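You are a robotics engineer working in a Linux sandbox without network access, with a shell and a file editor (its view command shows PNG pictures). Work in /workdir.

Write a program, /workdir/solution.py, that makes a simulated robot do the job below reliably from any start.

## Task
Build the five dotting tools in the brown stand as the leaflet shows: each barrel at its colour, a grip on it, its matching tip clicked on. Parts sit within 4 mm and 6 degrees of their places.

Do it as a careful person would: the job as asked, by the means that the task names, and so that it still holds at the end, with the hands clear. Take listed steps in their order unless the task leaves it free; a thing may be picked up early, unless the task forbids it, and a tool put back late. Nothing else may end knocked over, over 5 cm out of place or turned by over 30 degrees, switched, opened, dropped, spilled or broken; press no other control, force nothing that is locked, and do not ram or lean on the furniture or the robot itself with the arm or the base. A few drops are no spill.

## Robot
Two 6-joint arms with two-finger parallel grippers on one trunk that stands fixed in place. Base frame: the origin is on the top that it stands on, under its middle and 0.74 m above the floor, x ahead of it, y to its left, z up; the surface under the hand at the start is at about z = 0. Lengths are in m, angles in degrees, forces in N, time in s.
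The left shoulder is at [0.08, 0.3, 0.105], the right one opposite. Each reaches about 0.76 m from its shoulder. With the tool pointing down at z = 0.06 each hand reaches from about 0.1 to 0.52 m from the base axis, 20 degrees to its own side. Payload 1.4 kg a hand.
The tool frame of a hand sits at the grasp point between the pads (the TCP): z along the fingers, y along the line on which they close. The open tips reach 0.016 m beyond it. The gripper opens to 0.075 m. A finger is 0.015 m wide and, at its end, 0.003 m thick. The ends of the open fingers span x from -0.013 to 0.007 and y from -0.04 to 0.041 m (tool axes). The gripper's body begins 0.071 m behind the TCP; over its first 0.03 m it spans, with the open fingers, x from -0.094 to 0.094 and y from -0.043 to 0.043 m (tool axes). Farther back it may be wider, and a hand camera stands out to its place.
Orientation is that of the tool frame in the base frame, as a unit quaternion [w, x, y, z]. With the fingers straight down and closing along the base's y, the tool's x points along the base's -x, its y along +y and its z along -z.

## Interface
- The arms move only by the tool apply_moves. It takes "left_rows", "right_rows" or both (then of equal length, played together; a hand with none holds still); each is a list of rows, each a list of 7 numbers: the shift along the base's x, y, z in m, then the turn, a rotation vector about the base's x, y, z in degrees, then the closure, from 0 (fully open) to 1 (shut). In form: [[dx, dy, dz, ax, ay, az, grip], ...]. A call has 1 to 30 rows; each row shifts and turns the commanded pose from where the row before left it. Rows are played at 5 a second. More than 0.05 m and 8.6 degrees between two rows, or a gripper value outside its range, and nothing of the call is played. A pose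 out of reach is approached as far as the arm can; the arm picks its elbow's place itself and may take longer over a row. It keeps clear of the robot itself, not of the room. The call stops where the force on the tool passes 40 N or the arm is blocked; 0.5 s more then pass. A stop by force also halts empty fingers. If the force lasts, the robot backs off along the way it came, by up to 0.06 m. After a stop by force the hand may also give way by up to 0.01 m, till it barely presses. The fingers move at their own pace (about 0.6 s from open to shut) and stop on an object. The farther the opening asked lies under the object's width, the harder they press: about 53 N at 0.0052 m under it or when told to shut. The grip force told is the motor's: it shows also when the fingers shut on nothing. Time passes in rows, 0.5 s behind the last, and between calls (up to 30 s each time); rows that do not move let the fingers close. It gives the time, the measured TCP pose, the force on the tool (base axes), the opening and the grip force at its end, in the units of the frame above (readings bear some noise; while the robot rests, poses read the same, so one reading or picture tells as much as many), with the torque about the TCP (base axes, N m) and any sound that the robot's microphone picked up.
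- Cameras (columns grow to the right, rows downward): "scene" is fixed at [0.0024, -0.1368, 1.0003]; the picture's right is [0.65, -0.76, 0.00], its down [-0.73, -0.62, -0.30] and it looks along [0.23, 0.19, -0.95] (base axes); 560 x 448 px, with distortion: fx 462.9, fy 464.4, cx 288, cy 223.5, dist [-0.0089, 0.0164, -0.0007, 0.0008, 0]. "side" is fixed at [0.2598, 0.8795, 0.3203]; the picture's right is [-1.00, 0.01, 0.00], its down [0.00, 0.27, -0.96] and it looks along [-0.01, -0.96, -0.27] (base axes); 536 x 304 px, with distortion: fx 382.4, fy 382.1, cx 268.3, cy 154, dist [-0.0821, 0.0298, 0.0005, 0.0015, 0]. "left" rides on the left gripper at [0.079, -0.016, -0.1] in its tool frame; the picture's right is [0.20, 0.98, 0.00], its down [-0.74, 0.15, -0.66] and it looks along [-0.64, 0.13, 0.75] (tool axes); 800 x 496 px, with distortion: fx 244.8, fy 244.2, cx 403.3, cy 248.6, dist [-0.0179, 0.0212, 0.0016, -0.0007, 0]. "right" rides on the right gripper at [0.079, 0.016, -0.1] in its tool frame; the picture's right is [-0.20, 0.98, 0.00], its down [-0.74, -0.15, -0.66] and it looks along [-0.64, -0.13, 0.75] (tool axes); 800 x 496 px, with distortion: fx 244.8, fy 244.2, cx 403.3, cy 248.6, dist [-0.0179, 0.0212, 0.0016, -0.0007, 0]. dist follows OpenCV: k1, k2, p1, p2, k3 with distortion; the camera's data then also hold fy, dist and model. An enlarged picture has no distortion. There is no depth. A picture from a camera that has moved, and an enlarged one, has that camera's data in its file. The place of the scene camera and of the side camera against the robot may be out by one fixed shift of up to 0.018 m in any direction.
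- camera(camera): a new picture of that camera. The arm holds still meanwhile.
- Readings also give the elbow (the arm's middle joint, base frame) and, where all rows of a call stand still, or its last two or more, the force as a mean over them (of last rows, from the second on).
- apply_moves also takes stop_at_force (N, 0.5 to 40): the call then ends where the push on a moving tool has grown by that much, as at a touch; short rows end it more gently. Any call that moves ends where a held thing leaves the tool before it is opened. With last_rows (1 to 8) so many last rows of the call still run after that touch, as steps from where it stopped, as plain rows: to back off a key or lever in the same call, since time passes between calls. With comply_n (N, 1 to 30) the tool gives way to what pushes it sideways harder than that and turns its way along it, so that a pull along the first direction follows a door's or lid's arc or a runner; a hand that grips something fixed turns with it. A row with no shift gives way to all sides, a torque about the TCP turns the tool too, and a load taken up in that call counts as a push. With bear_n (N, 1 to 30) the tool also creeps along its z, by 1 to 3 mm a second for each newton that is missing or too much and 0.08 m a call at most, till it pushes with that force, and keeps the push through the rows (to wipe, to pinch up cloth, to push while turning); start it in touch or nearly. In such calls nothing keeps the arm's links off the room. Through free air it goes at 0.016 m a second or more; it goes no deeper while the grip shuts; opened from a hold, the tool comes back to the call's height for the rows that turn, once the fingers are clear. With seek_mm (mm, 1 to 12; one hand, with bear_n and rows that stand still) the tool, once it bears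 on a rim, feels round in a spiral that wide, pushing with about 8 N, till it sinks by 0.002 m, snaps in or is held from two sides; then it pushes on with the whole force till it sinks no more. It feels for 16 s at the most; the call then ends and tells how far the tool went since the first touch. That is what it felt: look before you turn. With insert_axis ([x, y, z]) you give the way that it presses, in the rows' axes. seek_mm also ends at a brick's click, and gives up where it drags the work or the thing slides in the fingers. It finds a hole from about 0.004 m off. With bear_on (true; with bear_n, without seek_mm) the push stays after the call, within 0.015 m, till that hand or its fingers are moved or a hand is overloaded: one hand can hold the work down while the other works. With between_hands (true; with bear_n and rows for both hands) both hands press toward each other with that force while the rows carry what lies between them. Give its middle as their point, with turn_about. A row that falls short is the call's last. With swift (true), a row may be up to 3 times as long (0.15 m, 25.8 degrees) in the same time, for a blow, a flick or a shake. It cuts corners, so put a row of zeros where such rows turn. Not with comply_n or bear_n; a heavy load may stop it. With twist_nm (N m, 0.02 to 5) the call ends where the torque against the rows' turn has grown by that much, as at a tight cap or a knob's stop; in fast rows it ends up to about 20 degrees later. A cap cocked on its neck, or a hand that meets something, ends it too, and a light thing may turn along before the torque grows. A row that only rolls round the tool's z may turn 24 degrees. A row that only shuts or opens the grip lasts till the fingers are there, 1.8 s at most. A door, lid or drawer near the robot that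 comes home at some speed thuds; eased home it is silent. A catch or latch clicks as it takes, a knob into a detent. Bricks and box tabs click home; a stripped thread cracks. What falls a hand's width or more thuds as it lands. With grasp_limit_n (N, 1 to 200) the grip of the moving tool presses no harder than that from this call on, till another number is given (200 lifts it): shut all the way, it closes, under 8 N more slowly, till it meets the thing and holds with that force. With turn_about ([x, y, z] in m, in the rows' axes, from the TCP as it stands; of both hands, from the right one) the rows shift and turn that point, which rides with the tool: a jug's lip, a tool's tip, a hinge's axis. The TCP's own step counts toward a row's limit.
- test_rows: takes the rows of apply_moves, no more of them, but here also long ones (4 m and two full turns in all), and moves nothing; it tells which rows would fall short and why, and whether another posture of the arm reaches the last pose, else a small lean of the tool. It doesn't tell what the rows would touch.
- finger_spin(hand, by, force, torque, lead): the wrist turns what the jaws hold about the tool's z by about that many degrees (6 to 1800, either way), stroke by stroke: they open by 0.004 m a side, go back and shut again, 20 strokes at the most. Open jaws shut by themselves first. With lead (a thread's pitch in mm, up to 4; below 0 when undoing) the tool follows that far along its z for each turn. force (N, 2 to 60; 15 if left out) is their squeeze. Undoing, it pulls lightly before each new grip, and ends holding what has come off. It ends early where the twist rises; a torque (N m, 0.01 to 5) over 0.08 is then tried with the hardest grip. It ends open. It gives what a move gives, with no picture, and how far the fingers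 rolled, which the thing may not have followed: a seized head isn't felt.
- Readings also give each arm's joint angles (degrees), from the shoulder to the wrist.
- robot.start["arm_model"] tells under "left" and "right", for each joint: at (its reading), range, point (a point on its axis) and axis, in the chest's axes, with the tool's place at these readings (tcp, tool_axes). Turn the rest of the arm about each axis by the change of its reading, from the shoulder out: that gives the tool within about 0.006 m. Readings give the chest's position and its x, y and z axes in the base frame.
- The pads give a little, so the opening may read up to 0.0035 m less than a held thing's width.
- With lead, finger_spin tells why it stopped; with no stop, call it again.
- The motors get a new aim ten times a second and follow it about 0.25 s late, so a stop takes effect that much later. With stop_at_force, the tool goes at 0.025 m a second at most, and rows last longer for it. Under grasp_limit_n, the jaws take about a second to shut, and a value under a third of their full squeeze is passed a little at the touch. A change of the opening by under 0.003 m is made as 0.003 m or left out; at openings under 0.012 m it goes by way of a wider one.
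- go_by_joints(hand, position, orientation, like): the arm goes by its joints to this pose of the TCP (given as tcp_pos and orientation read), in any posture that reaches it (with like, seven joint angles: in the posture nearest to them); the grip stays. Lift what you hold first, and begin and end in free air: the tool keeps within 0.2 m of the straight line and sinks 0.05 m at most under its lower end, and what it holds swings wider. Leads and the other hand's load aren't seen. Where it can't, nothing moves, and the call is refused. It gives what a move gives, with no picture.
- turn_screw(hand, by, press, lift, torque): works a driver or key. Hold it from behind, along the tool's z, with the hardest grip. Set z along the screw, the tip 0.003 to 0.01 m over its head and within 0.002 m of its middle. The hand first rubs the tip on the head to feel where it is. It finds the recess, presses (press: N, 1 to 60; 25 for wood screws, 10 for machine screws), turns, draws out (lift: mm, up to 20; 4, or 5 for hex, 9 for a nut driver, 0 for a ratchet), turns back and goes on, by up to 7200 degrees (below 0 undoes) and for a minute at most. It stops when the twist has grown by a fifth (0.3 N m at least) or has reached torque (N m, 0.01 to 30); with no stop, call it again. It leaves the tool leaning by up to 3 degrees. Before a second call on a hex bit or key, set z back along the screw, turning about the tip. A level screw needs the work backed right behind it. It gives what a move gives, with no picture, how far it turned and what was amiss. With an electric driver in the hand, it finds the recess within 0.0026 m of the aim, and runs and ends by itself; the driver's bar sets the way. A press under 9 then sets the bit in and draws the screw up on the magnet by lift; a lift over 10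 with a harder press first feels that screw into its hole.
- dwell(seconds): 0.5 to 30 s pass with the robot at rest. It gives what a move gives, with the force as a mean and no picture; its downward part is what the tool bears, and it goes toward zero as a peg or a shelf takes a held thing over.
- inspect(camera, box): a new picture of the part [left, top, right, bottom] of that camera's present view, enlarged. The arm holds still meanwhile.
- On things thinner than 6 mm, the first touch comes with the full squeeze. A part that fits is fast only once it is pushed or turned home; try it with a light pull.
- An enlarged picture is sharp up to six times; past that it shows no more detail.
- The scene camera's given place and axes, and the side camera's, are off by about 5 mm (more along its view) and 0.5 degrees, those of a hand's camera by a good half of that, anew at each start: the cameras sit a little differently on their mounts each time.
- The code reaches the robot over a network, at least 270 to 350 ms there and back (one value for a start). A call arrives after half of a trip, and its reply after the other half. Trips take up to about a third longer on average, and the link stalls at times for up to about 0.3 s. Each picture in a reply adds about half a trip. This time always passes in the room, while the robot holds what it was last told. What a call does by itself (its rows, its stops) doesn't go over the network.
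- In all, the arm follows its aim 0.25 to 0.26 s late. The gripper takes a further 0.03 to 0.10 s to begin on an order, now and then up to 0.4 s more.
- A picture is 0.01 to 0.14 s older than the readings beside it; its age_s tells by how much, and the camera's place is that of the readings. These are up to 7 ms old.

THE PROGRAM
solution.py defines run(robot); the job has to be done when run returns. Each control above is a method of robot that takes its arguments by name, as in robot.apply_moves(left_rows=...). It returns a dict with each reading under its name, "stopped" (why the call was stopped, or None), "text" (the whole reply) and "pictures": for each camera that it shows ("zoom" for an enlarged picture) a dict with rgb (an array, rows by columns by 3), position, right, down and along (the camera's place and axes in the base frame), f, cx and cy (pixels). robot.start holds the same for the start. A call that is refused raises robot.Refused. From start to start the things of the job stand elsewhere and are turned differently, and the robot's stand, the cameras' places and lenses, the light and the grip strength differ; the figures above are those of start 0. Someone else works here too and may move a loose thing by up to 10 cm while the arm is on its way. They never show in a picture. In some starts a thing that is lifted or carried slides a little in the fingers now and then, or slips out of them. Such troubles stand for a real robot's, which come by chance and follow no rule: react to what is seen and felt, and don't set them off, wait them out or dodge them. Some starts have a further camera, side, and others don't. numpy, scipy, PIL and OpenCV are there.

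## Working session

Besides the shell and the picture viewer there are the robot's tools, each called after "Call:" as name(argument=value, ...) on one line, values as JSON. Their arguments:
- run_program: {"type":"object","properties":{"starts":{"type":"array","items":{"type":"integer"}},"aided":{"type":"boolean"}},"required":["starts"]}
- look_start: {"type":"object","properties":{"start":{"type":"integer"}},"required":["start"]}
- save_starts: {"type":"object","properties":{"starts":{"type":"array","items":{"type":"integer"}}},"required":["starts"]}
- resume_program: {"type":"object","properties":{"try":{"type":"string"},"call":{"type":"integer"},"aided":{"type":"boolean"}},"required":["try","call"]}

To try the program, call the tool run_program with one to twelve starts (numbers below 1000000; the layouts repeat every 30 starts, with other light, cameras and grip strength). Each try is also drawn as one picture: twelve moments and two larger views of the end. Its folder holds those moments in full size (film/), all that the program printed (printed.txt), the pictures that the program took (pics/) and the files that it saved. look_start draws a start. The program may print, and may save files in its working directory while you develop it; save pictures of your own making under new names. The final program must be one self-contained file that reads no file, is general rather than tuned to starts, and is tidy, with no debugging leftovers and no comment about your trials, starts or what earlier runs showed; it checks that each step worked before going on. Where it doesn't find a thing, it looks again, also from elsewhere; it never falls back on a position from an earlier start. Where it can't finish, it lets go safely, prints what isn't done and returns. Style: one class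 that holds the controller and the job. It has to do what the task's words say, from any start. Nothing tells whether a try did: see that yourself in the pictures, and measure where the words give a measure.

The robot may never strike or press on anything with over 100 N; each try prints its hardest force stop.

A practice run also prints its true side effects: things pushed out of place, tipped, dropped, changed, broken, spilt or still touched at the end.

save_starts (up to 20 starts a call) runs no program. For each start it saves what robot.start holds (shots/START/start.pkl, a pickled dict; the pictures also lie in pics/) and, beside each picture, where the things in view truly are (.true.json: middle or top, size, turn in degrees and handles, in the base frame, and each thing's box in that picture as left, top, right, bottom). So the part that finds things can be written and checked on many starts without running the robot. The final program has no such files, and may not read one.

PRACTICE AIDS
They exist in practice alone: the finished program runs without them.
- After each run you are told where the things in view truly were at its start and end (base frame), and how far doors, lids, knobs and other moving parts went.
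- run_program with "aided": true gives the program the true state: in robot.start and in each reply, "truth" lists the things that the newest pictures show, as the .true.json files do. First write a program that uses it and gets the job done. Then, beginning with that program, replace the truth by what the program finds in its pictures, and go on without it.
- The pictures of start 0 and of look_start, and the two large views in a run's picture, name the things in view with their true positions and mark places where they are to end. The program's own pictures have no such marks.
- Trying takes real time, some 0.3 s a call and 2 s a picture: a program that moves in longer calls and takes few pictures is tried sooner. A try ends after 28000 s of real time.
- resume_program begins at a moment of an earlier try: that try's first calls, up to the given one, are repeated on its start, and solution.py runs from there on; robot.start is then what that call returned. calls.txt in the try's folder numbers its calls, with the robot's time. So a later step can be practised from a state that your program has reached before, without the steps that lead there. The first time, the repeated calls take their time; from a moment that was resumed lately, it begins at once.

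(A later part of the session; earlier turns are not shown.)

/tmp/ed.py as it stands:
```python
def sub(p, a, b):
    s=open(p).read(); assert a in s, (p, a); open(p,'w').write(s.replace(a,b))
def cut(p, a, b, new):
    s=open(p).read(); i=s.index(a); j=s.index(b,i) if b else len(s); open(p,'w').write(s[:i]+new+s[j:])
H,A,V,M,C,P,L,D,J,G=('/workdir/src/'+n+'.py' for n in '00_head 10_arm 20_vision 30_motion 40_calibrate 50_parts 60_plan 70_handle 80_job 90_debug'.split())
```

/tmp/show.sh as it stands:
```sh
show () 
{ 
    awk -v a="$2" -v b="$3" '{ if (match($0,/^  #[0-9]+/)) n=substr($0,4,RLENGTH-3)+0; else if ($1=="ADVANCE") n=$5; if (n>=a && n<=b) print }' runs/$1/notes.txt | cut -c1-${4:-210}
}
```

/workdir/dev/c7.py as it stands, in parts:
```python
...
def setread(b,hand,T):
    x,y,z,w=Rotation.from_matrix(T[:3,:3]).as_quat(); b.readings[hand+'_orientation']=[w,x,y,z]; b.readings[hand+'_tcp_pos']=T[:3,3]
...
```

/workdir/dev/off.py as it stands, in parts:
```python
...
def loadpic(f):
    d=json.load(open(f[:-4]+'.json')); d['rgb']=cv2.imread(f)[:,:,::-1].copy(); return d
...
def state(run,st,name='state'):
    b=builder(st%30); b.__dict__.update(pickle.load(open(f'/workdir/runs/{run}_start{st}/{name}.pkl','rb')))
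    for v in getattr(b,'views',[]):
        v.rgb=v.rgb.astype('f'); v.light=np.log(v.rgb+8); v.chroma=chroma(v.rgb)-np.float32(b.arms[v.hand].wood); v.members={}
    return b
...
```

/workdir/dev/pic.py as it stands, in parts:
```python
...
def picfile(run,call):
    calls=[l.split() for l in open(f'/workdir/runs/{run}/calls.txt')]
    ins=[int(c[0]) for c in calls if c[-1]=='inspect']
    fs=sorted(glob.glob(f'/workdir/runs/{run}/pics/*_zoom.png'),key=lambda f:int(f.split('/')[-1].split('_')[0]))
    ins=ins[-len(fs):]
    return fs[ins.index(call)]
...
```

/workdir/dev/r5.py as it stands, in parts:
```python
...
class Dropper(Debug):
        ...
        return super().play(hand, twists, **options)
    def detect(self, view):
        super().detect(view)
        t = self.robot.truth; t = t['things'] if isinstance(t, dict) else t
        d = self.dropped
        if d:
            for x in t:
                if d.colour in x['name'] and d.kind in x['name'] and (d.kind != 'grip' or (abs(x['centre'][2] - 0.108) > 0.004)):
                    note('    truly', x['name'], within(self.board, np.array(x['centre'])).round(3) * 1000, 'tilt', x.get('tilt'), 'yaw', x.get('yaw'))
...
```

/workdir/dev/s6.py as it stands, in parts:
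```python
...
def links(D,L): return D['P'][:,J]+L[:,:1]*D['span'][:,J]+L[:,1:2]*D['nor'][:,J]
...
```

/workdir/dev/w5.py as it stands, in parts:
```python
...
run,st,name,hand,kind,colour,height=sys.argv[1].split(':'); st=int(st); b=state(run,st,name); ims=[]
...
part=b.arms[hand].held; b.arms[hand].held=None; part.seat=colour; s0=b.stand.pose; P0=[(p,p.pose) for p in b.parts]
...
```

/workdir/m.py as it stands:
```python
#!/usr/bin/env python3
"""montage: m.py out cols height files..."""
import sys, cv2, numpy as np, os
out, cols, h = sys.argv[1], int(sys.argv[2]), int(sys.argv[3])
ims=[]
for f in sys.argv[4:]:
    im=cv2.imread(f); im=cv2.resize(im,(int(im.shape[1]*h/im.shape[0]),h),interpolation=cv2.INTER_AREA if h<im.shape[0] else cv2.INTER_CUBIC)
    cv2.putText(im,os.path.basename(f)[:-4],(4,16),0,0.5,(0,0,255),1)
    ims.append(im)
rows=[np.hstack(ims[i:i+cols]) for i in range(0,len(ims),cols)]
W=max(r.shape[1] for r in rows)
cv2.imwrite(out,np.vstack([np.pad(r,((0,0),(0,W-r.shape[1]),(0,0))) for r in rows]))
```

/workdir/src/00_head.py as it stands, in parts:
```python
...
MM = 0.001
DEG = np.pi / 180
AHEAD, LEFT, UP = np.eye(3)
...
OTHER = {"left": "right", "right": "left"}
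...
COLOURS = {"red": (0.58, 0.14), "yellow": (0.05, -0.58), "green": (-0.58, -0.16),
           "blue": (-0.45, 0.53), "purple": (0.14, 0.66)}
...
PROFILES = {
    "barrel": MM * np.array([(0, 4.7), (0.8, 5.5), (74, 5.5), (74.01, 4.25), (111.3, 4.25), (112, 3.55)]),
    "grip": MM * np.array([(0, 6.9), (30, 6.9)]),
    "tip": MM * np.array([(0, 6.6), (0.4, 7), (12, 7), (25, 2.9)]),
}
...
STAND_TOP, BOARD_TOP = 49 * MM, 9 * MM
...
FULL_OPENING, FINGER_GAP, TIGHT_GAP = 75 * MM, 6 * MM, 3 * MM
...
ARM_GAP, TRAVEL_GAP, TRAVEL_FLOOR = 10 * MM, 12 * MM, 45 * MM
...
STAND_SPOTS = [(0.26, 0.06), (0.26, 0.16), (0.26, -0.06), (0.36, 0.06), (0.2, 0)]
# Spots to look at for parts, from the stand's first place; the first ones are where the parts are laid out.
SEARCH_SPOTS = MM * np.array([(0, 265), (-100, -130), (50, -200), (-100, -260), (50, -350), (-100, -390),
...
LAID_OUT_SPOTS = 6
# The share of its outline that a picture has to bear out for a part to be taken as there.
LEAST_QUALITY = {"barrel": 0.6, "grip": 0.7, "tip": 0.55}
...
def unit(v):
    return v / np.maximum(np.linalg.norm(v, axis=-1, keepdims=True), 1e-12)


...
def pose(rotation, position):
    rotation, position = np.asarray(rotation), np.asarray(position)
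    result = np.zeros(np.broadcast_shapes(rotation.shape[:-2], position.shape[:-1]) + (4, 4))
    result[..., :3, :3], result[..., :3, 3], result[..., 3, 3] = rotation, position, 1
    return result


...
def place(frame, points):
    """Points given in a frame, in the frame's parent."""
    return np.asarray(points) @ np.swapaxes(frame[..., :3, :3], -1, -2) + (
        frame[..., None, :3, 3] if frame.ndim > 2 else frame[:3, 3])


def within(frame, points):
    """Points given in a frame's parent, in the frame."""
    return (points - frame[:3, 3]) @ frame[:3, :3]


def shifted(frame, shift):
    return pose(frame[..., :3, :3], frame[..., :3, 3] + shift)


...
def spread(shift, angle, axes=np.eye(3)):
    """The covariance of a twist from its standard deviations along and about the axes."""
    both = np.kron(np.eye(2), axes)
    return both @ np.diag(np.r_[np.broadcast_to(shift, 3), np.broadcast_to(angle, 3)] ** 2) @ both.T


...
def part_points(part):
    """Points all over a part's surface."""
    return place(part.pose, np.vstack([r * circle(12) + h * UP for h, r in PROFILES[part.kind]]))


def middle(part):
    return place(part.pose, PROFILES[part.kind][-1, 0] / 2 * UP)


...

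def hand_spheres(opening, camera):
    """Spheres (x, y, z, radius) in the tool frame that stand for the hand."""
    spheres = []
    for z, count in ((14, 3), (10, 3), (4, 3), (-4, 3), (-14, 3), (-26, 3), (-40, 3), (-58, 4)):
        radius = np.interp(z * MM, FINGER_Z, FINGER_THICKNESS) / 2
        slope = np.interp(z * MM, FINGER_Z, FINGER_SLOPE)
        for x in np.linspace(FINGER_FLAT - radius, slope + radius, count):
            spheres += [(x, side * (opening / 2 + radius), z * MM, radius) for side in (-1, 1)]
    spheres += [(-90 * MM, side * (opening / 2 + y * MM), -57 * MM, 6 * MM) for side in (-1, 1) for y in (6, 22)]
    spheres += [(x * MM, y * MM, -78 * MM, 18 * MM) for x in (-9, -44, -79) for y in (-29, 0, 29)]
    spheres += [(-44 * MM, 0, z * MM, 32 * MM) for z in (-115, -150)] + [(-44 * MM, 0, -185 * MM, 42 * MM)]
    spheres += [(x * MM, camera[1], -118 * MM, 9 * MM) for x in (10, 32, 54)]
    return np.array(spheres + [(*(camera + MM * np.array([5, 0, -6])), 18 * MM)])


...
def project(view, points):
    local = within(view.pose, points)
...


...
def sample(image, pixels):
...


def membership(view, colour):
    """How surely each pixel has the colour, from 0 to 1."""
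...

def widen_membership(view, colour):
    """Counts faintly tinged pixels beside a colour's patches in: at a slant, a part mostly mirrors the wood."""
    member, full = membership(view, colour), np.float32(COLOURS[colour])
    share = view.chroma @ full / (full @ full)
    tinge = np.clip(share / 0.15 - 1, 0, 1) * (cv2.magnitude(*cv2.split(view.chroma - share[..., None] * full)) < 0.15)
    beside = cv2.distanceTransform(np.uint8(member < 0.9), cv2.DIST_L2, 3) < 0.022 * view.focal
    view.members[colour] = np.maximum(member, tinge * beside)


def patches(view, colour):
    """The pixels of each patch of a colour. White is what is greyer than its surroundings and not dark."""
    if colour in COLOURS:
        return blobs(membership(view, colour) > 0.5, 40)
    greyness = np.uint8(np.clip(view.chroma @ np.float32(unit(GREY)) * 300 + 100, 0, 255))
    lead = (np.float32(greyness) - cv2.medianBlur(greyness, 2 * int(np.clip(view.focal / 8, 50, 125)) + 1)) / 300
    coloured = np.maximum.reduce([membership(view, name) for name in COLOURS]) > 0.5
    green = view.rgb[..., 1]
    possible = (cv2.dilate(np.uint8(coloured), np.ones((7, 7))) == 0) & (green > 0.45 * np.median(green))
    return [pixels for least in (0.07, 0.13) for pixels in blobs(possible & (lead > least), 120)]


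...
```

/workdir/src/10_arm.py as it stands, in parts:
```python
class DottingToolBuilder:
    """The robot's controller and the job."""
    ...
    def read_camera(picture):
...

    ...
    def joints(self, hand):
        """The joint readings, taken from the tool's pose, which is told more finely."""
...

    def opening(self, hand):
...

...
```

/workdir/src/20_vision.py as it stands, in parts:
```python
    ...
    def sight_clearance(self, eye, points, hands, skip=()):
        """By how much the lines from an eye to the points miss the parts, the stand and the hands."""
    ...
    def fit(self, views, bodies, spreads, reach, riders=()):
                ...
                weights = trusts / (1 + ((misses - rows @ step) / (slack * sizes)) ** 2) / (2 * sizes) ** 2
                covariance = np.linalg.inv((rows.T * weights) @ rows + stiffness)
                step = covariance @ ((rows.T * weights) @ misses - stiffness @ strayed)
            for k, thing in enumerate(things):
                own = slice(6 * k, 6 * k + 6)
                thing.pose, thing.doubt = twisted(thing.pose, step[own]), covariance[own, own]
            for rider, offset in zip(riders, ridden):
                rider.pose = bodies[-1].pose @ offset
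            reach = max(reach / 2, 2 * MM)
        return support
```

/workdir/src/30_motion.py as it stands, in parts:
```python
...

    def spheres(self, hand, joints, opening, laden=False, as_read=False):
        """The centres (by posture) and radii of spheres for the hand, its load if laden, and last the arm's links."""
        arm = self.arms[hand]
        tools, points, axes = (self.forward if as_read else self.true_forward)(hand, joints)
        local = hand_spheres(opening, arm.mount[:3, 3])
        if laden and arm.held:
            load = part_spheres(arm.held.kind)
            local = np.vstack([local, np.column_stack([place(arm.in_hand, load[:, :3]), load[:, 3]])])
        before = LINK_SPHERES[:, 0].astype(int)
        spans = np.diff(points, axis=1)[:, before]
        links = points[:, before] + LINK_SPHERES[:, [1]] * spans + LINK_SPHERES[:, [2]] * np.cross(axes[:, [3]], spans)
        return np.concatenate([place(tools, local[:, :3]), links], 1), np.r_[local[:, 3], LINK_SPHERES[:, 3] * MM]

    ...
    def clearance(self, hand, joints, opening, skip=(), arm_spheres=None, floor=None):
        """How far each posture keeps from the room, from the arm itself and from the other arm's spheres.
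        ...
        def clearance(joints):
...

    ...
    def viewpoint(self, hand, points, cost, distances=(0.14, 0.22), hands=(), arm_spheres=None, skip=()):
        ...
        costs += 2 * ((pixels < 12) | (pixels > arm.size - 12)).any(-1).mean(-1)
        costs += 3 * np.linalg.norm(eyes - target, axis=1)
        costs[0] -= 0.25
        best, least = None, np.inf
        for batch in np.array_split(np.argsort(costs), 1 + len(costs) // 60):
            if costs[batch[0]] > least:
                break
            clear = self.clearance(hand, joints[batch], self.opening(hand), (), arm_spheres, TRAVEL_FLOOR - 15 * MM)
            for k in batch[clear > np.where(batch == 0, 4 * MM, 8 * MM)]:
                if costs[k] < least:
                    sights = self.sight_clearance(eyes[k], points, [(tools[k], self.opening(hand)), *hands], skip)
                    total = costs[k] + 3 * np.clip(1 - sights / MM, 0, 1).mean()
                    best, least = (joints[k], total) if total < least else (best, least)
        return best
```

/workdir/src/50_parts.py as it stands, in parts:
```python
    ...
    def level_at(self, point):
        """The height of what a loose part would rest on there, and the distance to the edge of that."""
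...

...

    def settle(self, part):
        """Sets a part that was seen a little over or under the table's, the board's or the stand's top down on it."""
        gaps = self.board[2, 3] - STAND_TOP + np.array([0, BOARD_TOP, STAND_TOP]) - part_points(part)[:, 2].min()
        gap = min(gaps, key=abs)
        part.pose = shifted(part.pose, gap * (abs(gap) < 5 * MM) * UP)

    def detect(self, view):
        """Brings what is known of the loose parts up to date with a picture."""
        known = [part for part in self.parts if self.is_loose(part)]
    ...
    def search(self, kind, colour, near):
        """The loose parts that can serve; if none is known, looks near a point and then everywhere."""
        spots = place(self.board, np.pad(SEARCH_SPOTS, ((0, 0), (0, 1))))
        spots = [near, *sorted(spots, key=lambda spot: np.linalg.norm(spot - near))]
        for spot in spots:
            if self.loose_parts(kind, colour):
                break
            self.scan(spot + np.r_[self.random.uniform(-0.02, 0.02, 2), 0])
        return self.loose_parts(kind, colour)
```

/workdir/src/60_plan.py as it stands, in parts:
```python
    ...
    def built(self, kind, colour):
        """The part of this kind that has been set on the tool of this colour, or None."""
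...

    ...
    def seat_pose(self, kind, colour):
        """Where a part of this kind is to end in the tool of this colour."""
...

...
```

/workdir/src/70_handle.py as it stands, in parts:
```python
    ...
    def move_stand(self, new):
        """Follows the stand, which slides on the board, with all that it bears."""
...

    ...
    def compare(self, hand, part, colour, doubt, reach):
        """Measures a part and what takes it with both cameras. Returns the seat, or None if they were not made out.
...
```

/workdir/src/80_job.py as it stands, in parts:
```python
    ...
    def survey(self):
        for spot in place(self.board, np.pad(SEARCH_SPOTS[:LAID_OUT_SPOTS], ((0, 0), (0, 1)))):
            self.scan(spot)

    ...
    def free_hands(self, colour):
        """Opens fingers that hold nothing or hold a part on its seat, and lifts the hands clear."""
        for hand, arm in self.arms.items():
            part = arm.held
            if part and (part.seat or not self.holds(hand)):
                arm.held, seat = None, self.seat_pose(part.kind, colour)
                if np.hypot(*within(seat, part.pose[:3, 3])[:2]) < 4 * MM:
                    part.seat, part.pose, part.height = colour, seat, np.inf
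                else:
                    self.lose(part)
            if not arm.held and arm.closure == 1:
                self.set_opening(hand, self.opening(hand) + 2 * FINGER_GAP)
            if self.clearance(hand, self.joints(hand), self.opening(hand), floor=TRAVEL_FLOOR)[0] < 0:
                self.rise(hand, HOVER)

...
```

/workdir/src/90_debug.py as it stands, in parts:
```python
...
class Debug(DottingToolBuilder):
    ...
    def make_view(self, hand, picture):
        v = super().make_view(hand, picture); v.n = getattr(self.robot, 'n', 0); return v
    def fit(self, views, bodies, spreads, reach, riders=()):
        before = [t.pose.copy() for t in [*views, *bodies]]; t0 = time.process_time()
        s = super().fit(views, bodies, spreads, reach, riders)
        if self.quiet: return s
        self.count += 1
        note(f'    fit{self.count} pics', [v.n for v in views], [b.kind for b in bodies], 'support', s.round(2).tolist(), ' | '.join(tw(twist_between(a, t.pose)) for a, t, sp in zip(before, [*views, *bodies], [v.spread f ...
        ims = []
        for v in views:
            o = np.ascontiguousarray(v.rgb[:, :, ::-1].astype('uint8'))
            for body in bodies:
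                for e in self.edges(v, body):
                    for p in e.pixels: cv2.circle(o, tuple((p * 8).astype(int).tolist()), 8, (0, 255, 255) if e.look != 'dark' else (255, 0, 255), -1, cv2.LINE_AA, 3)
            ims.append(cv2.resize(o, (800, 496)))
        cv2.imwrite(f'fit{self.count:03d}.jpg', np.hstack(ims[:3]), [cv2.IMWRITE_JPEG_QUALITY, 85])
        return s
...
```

```bash
cd /workdir; cp -r src /tmp/src_bak8; cat > /tmp/e1.py <<'EOF'
exec(open('/tmp/ed.py').read())
# A: search grid
cut(H,'# Spots to look at for parts','# The share of its outline','''# Where the parts are laid out, and where to look for one that has strayed, from the stand's first place.
LAID_OUT_SPOTS = MM * np.array([(0, 265, 0), (-100, -130, 0), (50, -200, 0), (-100, -260, 0), (50, -350, 0),
                                (-100, -390, 0)])
SEARCH_SPOTS = MM * np.array([(x, y, 0) for x in (-190, -30, 125) for y in range(-525, 526, 150)])
''')
sub(P,'''        spots = place(self.board, np.pad(SEARCH_SPOTS, ((0, 0), (0, 1))))
        spots = [near, *sorted(spots, key=lambda spot: np.linalg.norm(spot - near))]
        for spot in spots:
''','''        for spot in [near, *sorted(place(self.board, SEARCH_SPOTS), key=lambda spot: np.linalg.norm(spot - near))]:
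''')
sub(J,"place(self.board, np.pad(SEARCH_SPOTS[:LAID_OUT_SPOTS], ((0, 0), (0, 1))))","place(self.board, LAID_OUT_SPOTS)")
# D: solid between the fingers
sub(H,'''def hand_spheres(opening, camera):
    """Spheres (x, y, z, radius) in the tool frame that stand for the hand."""
    spheres = []
''','''def hand_spheres(opening, camera, solid):
    """Spheres (x, y, z, radius) in the tool frame that stand for the hand; if solid, for the fingers' gap too."""
    spheres, layers = [], np.linspace(-1, 1, 2 + solid * int(opening / (20 * MM)))
''')
sub(H,"spheres += [(x, side * (opening / 2 + radius), z * MM, radius) for side in (-1, 1)]","spheres += [(x, layer * (opening / 2 + radius), z * MM, radius) for layer in layers]")
sub(M,'''    def spheres(self, hand, joints, opening, laden=False, as_read=False):
        """The centres (by posture) and radii of spheres for the hand, its load if laden, and last the arm's links."""
''','''    def spheres(self, hand, joints, opening, laden=False, as_read=False):
        """The centres (by posture) and radii of spheres for the hand and, last, the arm's links.

        If laden, the hand's load and the gap between its fingers count too.
        """
''')
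sub(M,"hand_spheres(opening, arm.mount[:3, 3])","hand_spheres(opening, arm.mount[:3, 3], solid=laden)")
sub(M,'''            for k in batch[clear > np.where(batch == 0, 4 * MM, 8 * MM)]:
''','''            costs[batch] += np.clip(1 - clear / (2 * TRAVEL_GAP), 0, 1)
            for k in batch[clear > np.where(batch == 0, 4 * MM, 8 * MM)]:
''')
sub(J,"if self.clearance(hand, self.joints(hand), self.opening(hand), floor=TRAVEL_FLOOR)[0] < 0:","if self.clearance(hand, self.joints(hand), FULL_OPENING, floor=TRAVEL_FLOOR)[0] < 0:")
# E: settle
cut(P,'    def settle(self, part):','    def detect(','''    def settle(self, part):
        """Sets a part that was seen a little over or under what it rests on down on that."""
        level, to_edge = self.level_at(middle(part))
        levels = [level] if to_edge > 10 * MM else self.board[2, 3] - STAND_TOP + np.array([0, BOARD_TOP, STAND_TOP])
        gap = min(levels - part_points(part)[:, 2].min(), key=abs)
        part.pose = shifted(part.pose, gap * (-5 * MM < gap < 9 * MM) * UP)

''')
# B: phantom grip
sub(V,'''    def fit(self, views, bodies, spreads, reach, riders=()):
''','''    def whiteness(self, view, part):
        """The share of a part's near side, where it is not hidden, that shows none of the five colours."""
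        eye, (height, radius) = view.pose[:3, 3], PROFILES[part.kind][-1]
        near = radius * unit(within(part.pose, eye) * (1, 1, 0))
        points = place(part.pose, near + np.outer(np.linspace(0.1, 0.9, 12), height * UP))
        shown = self.sight_clearance(eye, points, view.hands, [part]) > 0.6 * MM
        coloured = sample(np.float32(colouredness(view) > 0.5), project(view, points)[None])[0]
        return 1 - coloured @ shown / max(shown.sum(), 3)

    def fit(self, views, bodies, spreads, reach, riders=()):
''')
sub(V,'''            reach = max(reach / 2, 2 * MM)
        return support
''','''            reach = max(reach / 2, 2 * MM)
        # A bare barrel, with its shadow, has edges much like a grip's.
        return support * [[self.whiteness(view, body) if body.kind == "grip" else 1 for body in bodies]
                          for view in views]
''')
sub(H,'''def widen_membership(view, colour):''','''def colouredness(view):
    return np.maximum.reduce([membership(view, colour) for colour in COLOURS])


def widen_membership(view, colour):''')
sub(H,'''    coloured = np.maximum.reduce([membership(view, name) for name in COLOURS]) > 0.5
    green = view.rgb[..., 1]
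    possible = (cv2.dilate(np.uint8(coloured), np.ones((7, 7))) == 0) & (green > 0.45 * np.median(green))
''','''    green = view.rgb[..., 1]
    possible = (cv2.dilate(colouredness(view), np.ones((7, 7))) <= 0.5) & (green > 0.45 * np.median(green))
''')
EOF
python3 /tmp/e1.py; cat dev/w5.py; cat dev/w2.py
```

```text
# replays compare() for a seated part: run:start:state:hand:kind:colour:height reach,call ...
import sys; __name__='x'
exec(open('/workdir/dev/c7.py').read())
run,st,name,hand,kind,colour,height=sys.argv[1].split(':'); st=int(st); b=state(run,st,name); ims=[]
b.report=lambda seat,part,sup: print('  off',within(seat,part.pose[:3,3])*1000,'tilt',(part.pose[:3,2]@seat[:3,:3])[:2]/DEG,'seat',seat[:3,3]*1000,sup.round(2).tolist(),'sd',np.sqrt(np.diag(part.doubt))[:3]*1000)
part=b.arms[hand].held; b.arms[hand].held=None; part.seat=colour; s0=b.stand.pose; P0=[(p,p.pose) for p in b.parts]
for a in sys.argv[2:]:
    reach,call,dx,dy=map(float,a.split(',')); call=int(call); P={h:loadpic(picfile(f'{run}_start{st}',call+k)) for k,h in enumerate((hand,OTHER[hand]))}
    for h,p in P.items(): setread(b,h,b.read_camera(p)@np.linalg.inv(b.arms[h].read_mount)); b.arms[h].skew=np.eye(4)
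    b.readings[OTHER[hand]+'_opening']=.075; b.readings[hand+'_opening']=.026
    b.move_stand(shifted(s0,MM*np.array([dx,dy,0]))); part.pose=shifted(b.seat_pose(kind,colour),float(height)*MM*UP); part.height=np.inf
    b.photograph=lambda h,*a: b.make_view(h,P[h])
    print(a,b.compare(hand,part,colour,spread((.6*MM,.6*MM,reach*MM/2),6*DEG if kind=='tip' else DEG),reach*MM) is not None)
# replays compare() on logged picture pairs: run:start:state:hand:colour:reach,call ...
import sys; __name__='x'
exec(open('/workdir/dev/c7.py').read())
run,st,name,hand,colour=sys.argv[1].split(':'); st=int(st); b=state(run,st,name); ims=[]
for a in b.arms.values(): a.skew=np.eye(4)
b.report=lambda seat,part,sup: print('  off',within(seat,part.pose[:3,3])*1000,'tilt',(part.pose[:3,2]@seat[:3,:3])[:2]/DEG,'seat',seat[:3,3]*1000,sup.round(2).tolist(),'sd',np.sqrt(np.diag(part.doubt))[:3]*1000)
for a in sys.argv[2:]:
    if a=='/':
        for arm in b.arms.values(): arm.skew=np.eye(4)
        continue
    reach,call=map(int,a.split(',')); P={h:loadpic(picfile(f'{run}_start{st}',call+k)) for k,h in enumerate((hand,OTHER[hand]))}
    for h,p in P.items(): setread(b,h,b.read_camera(p)@np.linalg.inv(b.arms[h].read_mount))
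    b.readings[OTHER[hand]+'_opening']=.075; arm=b.arms[hand]; arm.held.pose=b.tool_pose(hand)@arm.in_hand
    b.photograph=lambda h,*a: b.make_view(h,P[h])
    try: b.look_at_held(hand,colour,[reach*MM]); print(a,'ok',twist_between(np.eye(4),b.arms[OTHER[hand]].skew)/np.r_[[MM]*3,[DEG]*3])
    except RuntimeError: print(a,'FAIL')
```

```bash
cd /workdir; cat > dev/w6.py <<'EOF'
# replays the checks of seated grips and prints their whiteness
import sys,re; argv=sys.argv[1:]; __name__='x'
exec(open('/workdir/dev/c7.py').read())
for a in argv:
    run,st=a.split(':'); st=int(st); L=open(f'/workdir/runs/{run}_start{st}/notes.txt').read().split('\n'); out=[]
    for i,l in enumerate(L):
        w=l.split()
        if l.startswith('ADVANCE'): adv=w
        if l.startswith('  #'): hand={'l':'left','r':'right'}[w[2]]; last=l
        m=re.match(r"\s+fit\d+ pics \[(\d+), (\d+)\] \['grip', 'barrel'\]",l)
        if m and 'g=1.00' not in last and 'g=0.00' not in last:
            b=state(run,st,'st'+adv[4]); colour=adv[2]; call=int(m[1])
            off=np.array(re.match(r'\s+>> off \[([^\]]*)\]',L[i+1])[1].split(),float); seat=np.array(re.search(r'seat \[([^\]]*)\]',L[i+1])[1].split(),float)*MM
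            part=b.arms[hand].held or b.built('grip',colour)
            if not part: continue
            b.arms[hand].held=None; part.seat=colour
            P={h:loadpic(picfile(f'{run}_start{st}',call+k)) for k,h in enumerate((hand,OTHER[hand]))}
            for h,p in P.items(): setread(b,h,b.read_camera(p)@np.linalg.inv(b.arms[h].read_mount)); b.arms[h].skew=np.eye(4)
            b.readings[OTHER[hand]+'_opening']=.075; b.readings[hand+'_opening']=.026
            b.move_stand(shifted(b.stand.pose,seat-b.seat_pose('grip',colour)[:3,3])); part.pose=shifted(b.seat_pose('grip',colour),off[2]*MM*UP); part.height=np.inf
            b.photograph=lambda h,*a: b.make_view(h,P[h]); W=[]
            def wh(v,p): r=DottingToolBuilder.whiteness(b,v,p); W.append(round(float(r),2)); return r
            b.whiteness=wh
            ok=b.compare(hand,part,colour,spread((.6*MM,.6*MM,3*MM),DEG),6*MM) is not None
            out.append(f'{call}{colour[:2]}{W}{"" if ok else "NO"}')
    print(a,' '.join(out),flush=True)
EOF
(python3 dev/w6.py 026:20 026:16 026:17 025:7 025:9 025:13 024:8 024:12 > /tmp/o1 2>&1 &  python3 dev/w6.py 026:23 026:21 025:14 025:15 024:19 024:22 024:28 022:3 > /tmp/o2 2>&1; wait); cat /tmp/o1 /tmp/o2
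```

```text
026:20 509ye[1.0, 1.0] 586gr[1.0, 1.0] 653bl[1.0, 1.0] 769pu[1.0, 1.0] 771pu[1.0, 1.0]
026:16 379re[1.0, 1.0] 448ye[1.0, 1.0] 515gr[1.0, 1.0] 597bl[1.0, 1.0] 724pu[1.0, 1.0]
026:17 414re[1.0, 1.0] 481ye[1.0, 1.0] 547gr[1.0, 1.0] 609bl[1.0, 1.0] 673pu[1.0, 1.0]
025:7 211re[1.0, 1.0] 238ye[1.0, 1.0] 265gr[1.0, 1.0] 292bl[1.0, 1.0] 320pu[1.0, 1.0]
025:9 213re[1.0, 1.0] 245ye[1.0, 1.0] 276gr[1.0, 1.0] 300bl[1.0, 1.0] 345pu[1.0, 1.0]
025:13 218re[1.0, 1.0] 248ye[1.0, 1.0] 275gr[1.0, 1.0] 302bl[1.0, 1.0] 329pu[1.0, 1.0]
024:8 238re[1.0, 1.0] 266ye[1.0, 1.0] 294gr[1.0, 1.0] 325bl[1.0, 1.0] 350pu[1.0, 1.0]
024:12 204re[1.0, 1.0] 235ye[1.0, 1.0] 259gr[1.0, 1.0] 287bl[1.0, 1.0] 320pu[1.0, 1.0]
026:23 437re[1.0, 1.0] 549gr[1.0, 1.0] 616bl[1.0, 1.0] 753pu[0.75, 0.5]NO 755pu[0.75, 0.58]NO
026:21 435re[1.0, 1.0] 510ye[1.0, 1.0] 582gr[1.0, 1.0] 678bl[1.0, 1.0] 784pu[1.0, 1.0]
025:14 238re[1.0, 1.0] 266ye[1.0, 1.0] 298gr[1.0, 1.0] 325bl[1.0, 1.0] 352pu[1.0, 1.0]
025:15 254re[1.0, 1.0] 282ye[1.0, 1.0] 309gr[1.0, 1.0] 336bl[1.0, 1.0] 360pu[1.0, 1.0]
024:19 214re[1.0, 1.0] 241ye[1.0, 1.0] 278gr[1.0, 1.0] 306bl[1.0, 1.0] 308bl[1.0, 1.0] 347pu[1.0, 1.0]
024:22 233re[1.0, 1.0] 256ye[1.0, 1.0] 284gr[1.0, 1.0] 315bl[1.0, 1.0] 344pu[1.0, 1.0]
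024:28 236re[1.0, 1.0] 270ye[1.0, 1.0] 301gr[1.0, 1.0] 332bl[1.0, 1.0] 364pu[1.0, 1.0]
022:3 210re[1.0, 1.0] 234ye[1.0, 1.0] 261gr[1.0, 1.0] 286bl[1.0, 1.0] 317pu[1.0, 1.0]
```

```bash
cd /workdir; . /tmp/show.sh; show 026_start20 410 434 190; echo; show 026_start23 470 486 190;  echo; show 026_start23 745 757 190
```

```text
  #411 t=726.2 r n=3 d=[ -0.7   0.1 -22. ] w=[-0.2 -0.1 -0. ] g=0.65 {'stop_at_force': 12} p [343.5 -55.8  28.7] dr [-0.2 -0.3  0.1] F [-0.3, -1.0, 2.3] o 0.026 0.1   
  #412 t=727.4 r n=1 d=[0. 0. 0.] w=[0. 0. 0.] g=1.00  p [343.6 -55.3  28.7] dr [-0.1  0.1 -0. ] F [-0.5, -0.7, 0.5] o 0.0129 51.8   
  #413 t=729.1 r n=4 d=[-0.6 -0.5 55.3] w=[ 0. -0.  0.] g=1.00  p [342.7 -56.1  82.9] dr [ 0.  -0.1  0.1] F [-1.0, -1.8, -0.6] o 0.0129 51.5   
    fit68 pics [414] ['grip'] support [[1.0]] [2.44 1.95 0.1 ] [ 0.66 -0.76  0.01] 0.1s
  in hand: pitch 39.1 depth 4.6 (8.0) height 16.9 (20.0)
ADVANCE grip red call 414
  #415 t=733.3 r n=13 d=[-27.2 243.5  89.8] w=[-2.3 -1.7 20.2] g=0.73  p [317.2 186.9 173.7] dr [-0.7  0.4 19.9] F [-0.6, -2.6, -0.3] o 0.0199 0.0  {'heard': 'thud'} 
DROP white grip row 12 of 13 at [310.62 196.99 175.17]
  #416 t=734.5 r n=1 d=[0. 0. 0.] w=[0. 0. 0.] g=1.00  p [316.3 187.2 171.5] dr [-0.2  0.2 -0.1] F [1.3, 1.9, 2.0] o 0.0 40.0   
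SETBACK 416 the white grip slipped out of the fingers
  #417 t=735.7 r n=1 d=[0. 0. 0.] w=[0. 0. 0.] g=0.84  p [316.6 186.9 173.1] dr [ 0.5 -0.3 -0. ] F [-1.3, -1.8, -1.4] o 0.012 0.0   
ADVANCE grip red call 417
  #418 t=737.1 l n=1 d=[0. 0. 0.] w=[0. 0. 0.] g=0.65  p [333.8 325.5 210.9] dr [0.1 0.  0.1] F [-0.7, -0.8, 0.2] o 0.026 0.1   
  #419 t=742.0 r n=20 d=[  15.7 -516.2   42.8] w=[ -4.1   8.  -60.2] g=0.84  p [ 332.3 -330.   216.5] dr [ -4.8   9.  -60. ] F [1.8, 0.6, 2.2] o 0.012 0.0   
  #420 t=743.9 l n=5 d=[ -38.1 -110.2  -46.5] w=[ -0.2  -0.9 -19.7] g=0.65  p [294.8 215.5 163.5] dr [ -0.5  -0.7 -20.1] F [1.8, -0.7, 0.9] o 0.026 0.0   
  #421 t=745.3 r n=1 d=[0. 0. 0.] w=[0. 0. 0.] g=0.00  p [ 332.2 -329.7  216.5] dr [ 0.4  0.  -0.1] F [-1.7, -0.3, -1.3] o 0.0748 0.1   
  #422 t=749.8 r n=17 d=[  0.3 439.3 -58. ] w=[ 19.2 -37.6  56.4] g=0.00  p [331.4 108.6 158.4] dr [ 21.1 -41.3  53. ] F [1.8, 1.8, 1.0] o 0.0748 0.1   
    fit69 pics [423, 424] ['grip', 'barrel'] support [[0.14, 0.98], [0.25, 0.95]] [-0.29  0.04  0.02] [-0.1  -0.18  0.04] | [0.47 0.92 0.1 ] [ 0.33  0.56 -0.  ] | [-0.89  1.24 -0.16] [0.06 0
  >> off [ 1.06 -0.25  0.26] tilt [ 0.32 -0.27] seat [311.8  204.57  92.56] [ 0.28 -0.06] sup [[0.14, 0.98], [0.25, 0.95]] sd [0.49 0.25 0.46]
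    fit70 pics [425, 426] ['grip', 'barrel'] support [[0.12, 0.97], [0.13, 0.94]] [ 0.47  0.43 -0.26] [-0.08 -0.17  0.  ] | [ 2.14  2.22 -1.1 ] [-0.48  2.24 -0.02] | [-0.29  1.15 -0.5 ] [ 0.
  >> off [ 2.1   1.17 -0.59] tilt [1.98 0.55] seat [312.44 204.44  92.22] [ 0.31 -0.09] sup [[0.12, 0.97], [0.13, 0.94]] sd [0.55 0.19 0.5 ]
  #427 t=756.5 r n=12 d=[-15.8  21.8  33.8] w=[11.6  6.7 63.3] g=0.00  p [316.6 132.  192.5] dr [ 5.4  2.2 63.7] F [-4.3, -1.9, -2.0] o 0.0748 0.0   
    fit71 pics [428, 429] ['grip', 'barrel'] support [[0.31, 0.94], [0.85, 1.0]] [ 0.12 -1.45  1.24] [ 0.15 -0.25  0.06] | [-2.03 -1.28  0.11] [0.05 0.01 0.01] | [-0.22  0.87 -0.58] [0.04 0.
  >> off [-2.08 -2.08  0.69] tilt [-0.18 -0.01] seat [312.42 204.22  92.13] [ 0.23 -0.04] sup [[0.31, 0.94], [0.85, 1.0]] sd [0.66 0.16 0.55]
ADVANCE grip yellow call 429
TAKE right white grip [ 345.19 -196.55   23.76] [0.   0.01 1.  ] cost 0.42 grasp pitch 40 direct
  #430 t=760.8 r n=1 d=[0. 0. 0.] w=[0. 0. 0.] g=0.65  p [316.3 132.2 191.8] dr [ 0.6  0.1 -0.2] F [1.2, 0.0, 0.0] o 0.0262 0.0   
  #431 t=764.8 r n=15 d=[  30.1 -333.3 -107. ] w=[-45.8   7.  -94.1] g=0.65  p [ 345.3 -200.1   85.5] dr [-43.7  13.7 -93.5] F [1.7, 1.2, 0.2] o 0.0262 0.1   
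  detect pic 432 whg:0.84 ret:0.81 put:0.92 whg:0.81 whg:0.85 whg:0.98 yet:0.94 blt:0.87
    truly white ribbed grip [-7. 70.  7.] tilt 90 yaw -115.0
    truly white ribbed grip [  35. -223.  -25.] tilt 0 yaw -90.0
    truly white ribbed grip [  66. -290.  -25.] tilt 0 yaw -140.0
    truly white ribbed grip [  34. -307.  -25.] tilt 0 yaw -90.0
    truly white ribbed grip [ 86. -64. -33.] tilt 90 yaw -123.0
  #433 t=768.6 r n=3 d=[  1.6  -0.8 -35.9] w=[-0.3 -0.3 -0.6] g=0.65 {'stop_at_force': 15} p [ 347.2 -201.4   49.6] dr [-0.2 -0.2 -0.7] F [1.0, 0.1, 0.6] o 0.0262 0.0   
    fit72 pics [434] ['grip'] support [[0.92]] [ 0.84 -0.62 -0.98] [ 0.13  0.16 -3.24] 0.1s

  #470 t=814.3 r n=1 d=[0. 0. 0.] w=[0. 0. 0.] g=0.84  p [263.6 145.3 174.3] dr [-0.1 -0.  -0.1] F [-0.5, 0.6, -0.3] o 0.0119 0.0   
ADVANCE grip yellow call 470
  #471 t=815.8 l n=1 d=[0. 0. 0.] w=[0. 0. 0.] g=0.65  p [333.1 329.3 224.5] dr [-0.3 -0.1  0. ] F [0.3, 0.4, -1.1] o 0.0259 0.2   
  #472 t=820.3 r n=18 d=[  69.  -474.9   45.1] w=[ -0.3   0.2 -68.6] g=0.84  p [ 332.7 -332.5  220.1] dr [ -0.1   0.  -68.3] F [2.2, 0.4, 2.7] o 0.0119 0.1   
  #473 t=822.8 l n=8 d=[ -83.6 -164.2  -49.6] w=[ -0.4  -0.7 -39.9] g=0.65  p [248.4 167.2 176.1] dr [ -0.4  -0.6 -39.6] F [1.9, 0.0, 1.2] o 0.0259 0.0   
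  #474 t=824.2 r n=1 d=[0. 0. 0.] w=[0. 0. 0.] g=0.00  p [ 332.3 -332.3  219.8] dr [-0.   0.1  0.1] F [-0.3, 0.7, -0.8] o 0.0749 0.1   
  #475 t=829.0 r n=18 d=[-136.9  434.7  -68.3] w=[ 22.4 -27.8  78.1] g=0.00  p [196.3 102.2 150.5] dr [ 26.3 -31.8  74.9] F [-0.3, 0.2, 0.7] o 0.0749 0.2   
    fit89 pics [476, 477] ['grip', 'barrel'] support [[0.38, 1.0], [0.53, 0.87]] [-1.48 -4.14  0.45] [-0.09 -0.15 -0.05] | [-4.23  0.01  0.58] [ 0.3  -0.06  0.01] | [-1.35  0.8  -0.12] [0.04
  >> off [-3.25 -0.8   0.69] tilt [-0.35 -0.27] seat [263.59 155.39  92.51] [ 0.34 -0.03] sup [[0.38, 1.0], [0.53, 0.87]] sd [0.38 0.26 0.4 ]
    fit90 pics [478, 479] ['grip', 'barrel'] support [[0.3, 0.98], [0.55, 0.94]] [ 0.1  -2.51  0.46] [-0.18 -0.19 -0.1 ] | [-3.71 -0.4   0.82] [ 0.02 -0.12  0.01] | [-0.69  0.41 -0.48] [0.01
  >> off [-3.29 -0.87  1.28] tilt [-0.34 -0.02] seat [264.15 155.04  92.16] [0.26 0.01] sup [[0.3, 0.98], [0.55, 0.94]] sd [0.5  0.34 0.46]
  #480 t=833.8 r n=4 d=[ 40.7 -18.1  32.3] w=[ 5.2 -0.2 15.2] g=0.00  p [235.3  84.9 186.5] dr [ 5.  -0.3 14.9] F [-0.6, 0.3, -1.6] o 0.0749 0.0   
    fit91 pics [481, 482] ['grip', 'barrel'] support [[0.2, 1.0], [0.64, 0.97]] [ 1.2   1.68 -0.59] [-0.15 -0.28 -0.1 ] | [0.93 0.32 0.77] [ 1.37  0.77 -0.01] | [-1.    0.63 -0.39] [ 0.1   0
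  >> off [ 1.46 -0.15  1.17] tilt [ 0.43 -1.26] seat [264.03 155.14  92.25] [ 0.41 -0.09] sup [[0.2, 1.0], [0.64, 0.97]] sd [0.52 0.36 0.59]
ADVANCE grip green call 482
TAKE right white grip [ 290.31 -290.46   14.65] [ 0. -0.  1.] cost 0.11 grasp pitch 30 direct
  #483 t=837.6 r n=1 d=[0. 0. 0.] w=[0. 0. 0.] g=0.65  p [235.4  84.4 186. ] dr [0.1 0.1 0.3] F [-0.5, -0.1, 0.7] o 0.0266 0.0   
  #484 t=841.4 r n=15 d=[  54.  -374.9 -105.4] w=[-34.2  32.1 -89.7] g=0.65  p [ 291.5 -287.3   78.3] dr [-35.8  33.  -88.3] F [-0.3, 0.8, -1.3] o 0.0266 0.1   
  detect pic 485 whg:0.84 whg:0.74 whg:0.81 yet:1.00 blt:0.97 ret:1.00 put:0.95 grt:1.00
    truly white ribbed grip [ 76.  22. -33.] tilt 90 yaw 135.0
    truly white ribbed grip [196.  60. -41.] tilt 90 yaw 179.0
    truly white ribbed grip [  34. -306.  -25.] tilt 0 yaw -90.0
    truly white ribbed grip [  27. -399.  -25.] tilt 0 yaw -16.0
  #486 t=844.3 r n=2 d=[ -2.8  -2.8 -23.8] w=[-0.2  0.2 -0.4] g=0.65 {'stop_at_force': 15} p [ 287.2 -291.6   54.4] dr [-0.2  0.2 -0.6] F [0.3, 0.2, 1.3] o 0.0266 0.1   
    fit92 pics [487] ['grip'] support [[0.85]] [-0.67  0.61 -0.44] [ 0.23  0.02 -0.84] 0.1s

  #746 t=1352.0 l n=3 d=[ 0.1 -0.1 -8.7] w=[ 0. -0.  0.] g=1.00  p [351.7  -1.4 153. ] dr [0. 0. 0.] F [-0.4, -0.6, 1.9] o 0.013 49.8   
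    fit137 pics [747, 748] ['grip', 'barrel'] support [[0.8, 0.88], [0.72, 0.61]] [-0.08 -0.71 -0.3 ] [ 0.2  -0.16  0.03] | [ 0.18  0.07 -0.31] [ 0.12 -0.07  0.  ] | [-0.32 -0.31 -1.1 ] [ 0.
  >> off [ 0.03 -0.22 31.38] tilt [0.24 0.83] seat [362.96  -1.32  91.56] [ 0.4 -0.9] sup [[0.8, 0.88], [0.72, 0.61]] sd [0.45 0.16 0.2 ]
  #749 t=1354.8 l n=3 d=[  0.1  -0.1 -14.1] w=[ 0. -0.  0.] g=1.00 {'stop_at_force': 10} p [352.8  -0.9 141.3] dr [-0.4 -0.3  0.2] F [-1.8, 2.3, 3.7] o 0.013 49.8   
  #750 t=1356.2 l n=3 d=[  0.1  -0.1 -14.1] w=[ 0. -0.  0.] g=1.00 {'stop_at_force': 10} p [356.1  -3.1 138.9] dr [-2.5 -1.9  0.8] F [-2.9, 2.7, 6.1] o 0.013 50.6   
  #751 t=1357.4 l n=1 d=[0. 0. 0.] w=[0. 0. 0.] g=0.65  p [353.2  -1.2 125.8] dr [ 2.7  2.1 -0.5] F [-1.6, 1.1, 0.2] o 0.0259 0.1   
  #752 t=1359.1 l n=4 d=[-0.2  0.4 55.1] w=[0. 0. 0.] g=0.65  p [352.9  -2.1 179.7] dr [ 0.1  0.1 -0.5] F [1.1, 0.4, -1.8] o 0.0259 0.0   
    fit138 pics [753, 754] ['grip', 'barrel'] support [[0.29, 0.3], [0.63, 0.12]] [-0.73  2.78 -4.66] [-0.27  0.01  0.05] | [ 1.32  0.36 -0.87] [-1.64  1.3   0.03] | [-0.11  0.24 -2.49] [-0.
  >> off [ 0.26 -0.49 18.36] tilt [0.87 1.16] seat [363.95  -1.25  90.17] [0.71 0.36] sup [[0.29, 0.3], [0.63, 0.12]] sd [0.67 0.18 0.13]
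    fit139 pics [755, 756] ['grip', 'barrel'] support [[0.36, 0.36], [0.5, 0.26]] [-0.82  1.88 -4.63] [-0.27 -0.08  0.07] | [ 0.8   0.38 -3.91] [-0.97  2.2   0.01] | [-0.38  0.4  -2.67] [-0.
  >> off [-0.15 -0.27 15.5 ] tilt [1.5  0.53] seat [363.87  -1.31  89.98] [0.86 0.19] sup [[0.36, 0.36], [0.5, 0.26]] sd [0.73 0.2  0.15]
  #757 t=1364.8 r n=10 d=[-20.  -58.   -6.3] w=[ 28.2 -17.8 -20.2] g=0.00  p [422.1 -66.8 150.9] dr [ 26.8 -15.5 -23.6] F [2.2, 0.4, 0.3] o 0.0749 0.1   
    fit140 pics [758, 759] ['grip', 'barrel'] support [[0.26, 0.14], [0.5, 0.41]] [-1.02 -0.68  0.51] [ 0.14 -0.03  0.09] | [-2.69  3.71 -0.08] [-1.62  0.67  0.01] | [-3.75  1.47 -1.49] [-0.
  >> off [ 0.51  0.74 18.17] tilt [0.38 0.68] seat [360.     0.67  91.17] [0.47 0.9 ] sup [[0.26, 0.14], [0.5, 0.41]] sd [0.57 0.2  0.13]
    fit141 pics [760, 761] ['grip', 'barrel'] support [[0.43, 0.53], [0.6, 0.6]] [-0.26 -1.67 -0.19] [ 0.09  0.02 -0.03] | [ -1.89   1.16 -11.16] [0.07 0.41 0.  ] | [-2.54  1.15 -2.45] [-0.0
  >> off [ 0.15 -0.11  8.02] tilt [ 0.06 -0.15] seat [361.09  -0.7   90.21] [0.37 0.08] sup [[0.43, 0.53], [0.6, 0.6]] sd [0.5  0.15 0.08]
```

```bash
cd /workdir; cat > /tmp/w7.py <<'EOF'
import sys; __name__='x'
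exec(open('/workdir/dev/c7.py').read())
for run,st,name,hand,colour,calls in (('026',20,'st417','left','red',(423,425,428)),('026',23,'st470','left','yellow',(476,478,481))):
  for call in calls:
    b=state(run,st,name); part=b.built('grip',colour)
    P={h:loadpic(picfile(f'{run}_start{st}',call+k)) for k,h in enumerate((hand,OTHER[hand]))}
    for h,p in P.items(): setread(b,h,b.read_camera(p)@np.linalg.inv(b.arms[h].read_mount)); b.arms[h].skew=np.eye(4)
    b.readings[OTHER[hand]+'_opening']=.075; b.readings[hand+'_opening']=.026
    b.photograph=lambda h,*a: b.make_view(h,P[h]); W=[]
    def wh(v,p): r=DottingToolBuilder.whiteness(b,v,p); W.append(round(float(r),2)); return r
    b.whiteness=wh; b.report=lambda s,p,sup: print(sup.round(2).tolist(),end=' ')
    print(call,b.compare(hand,part,colour,spread((.6*MM,.6*MM,3*MM),DEG),6*MM) is not None,W)
EOF
python3 /tmp/w7.py; python3 m.py v/a.png 2 400 runs/026_start23/fit138.jpg runs/026_start23/fit141.jpg; python3 m.py v/a.png 1 400 runs/026_start23/fit137.jpg runs/026_start23/fit138.jpg runs/026_start23/fit141.jpg
```

```text
[[0.0, 0.98], [0.0, 0.95]] 423 False [0.0, 0.0]
[[0.0, 0.92], [0.0, 0.91]] 425 False [0.0, 0.0]
[[0.0, 0.94], [0.0, 1.0]] 428 False [0.0, 0.0]
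[[0.0, 1.0], [0.0, 0.87]] 476 False [0.0, 0.0]
[[0.0, 1.0], [0.0, 0.92]] 478 False [0.0, 0.0]
[[0.0, 1.0], [0.0, 0.97]] 481 False [0.0, 0.0]
```

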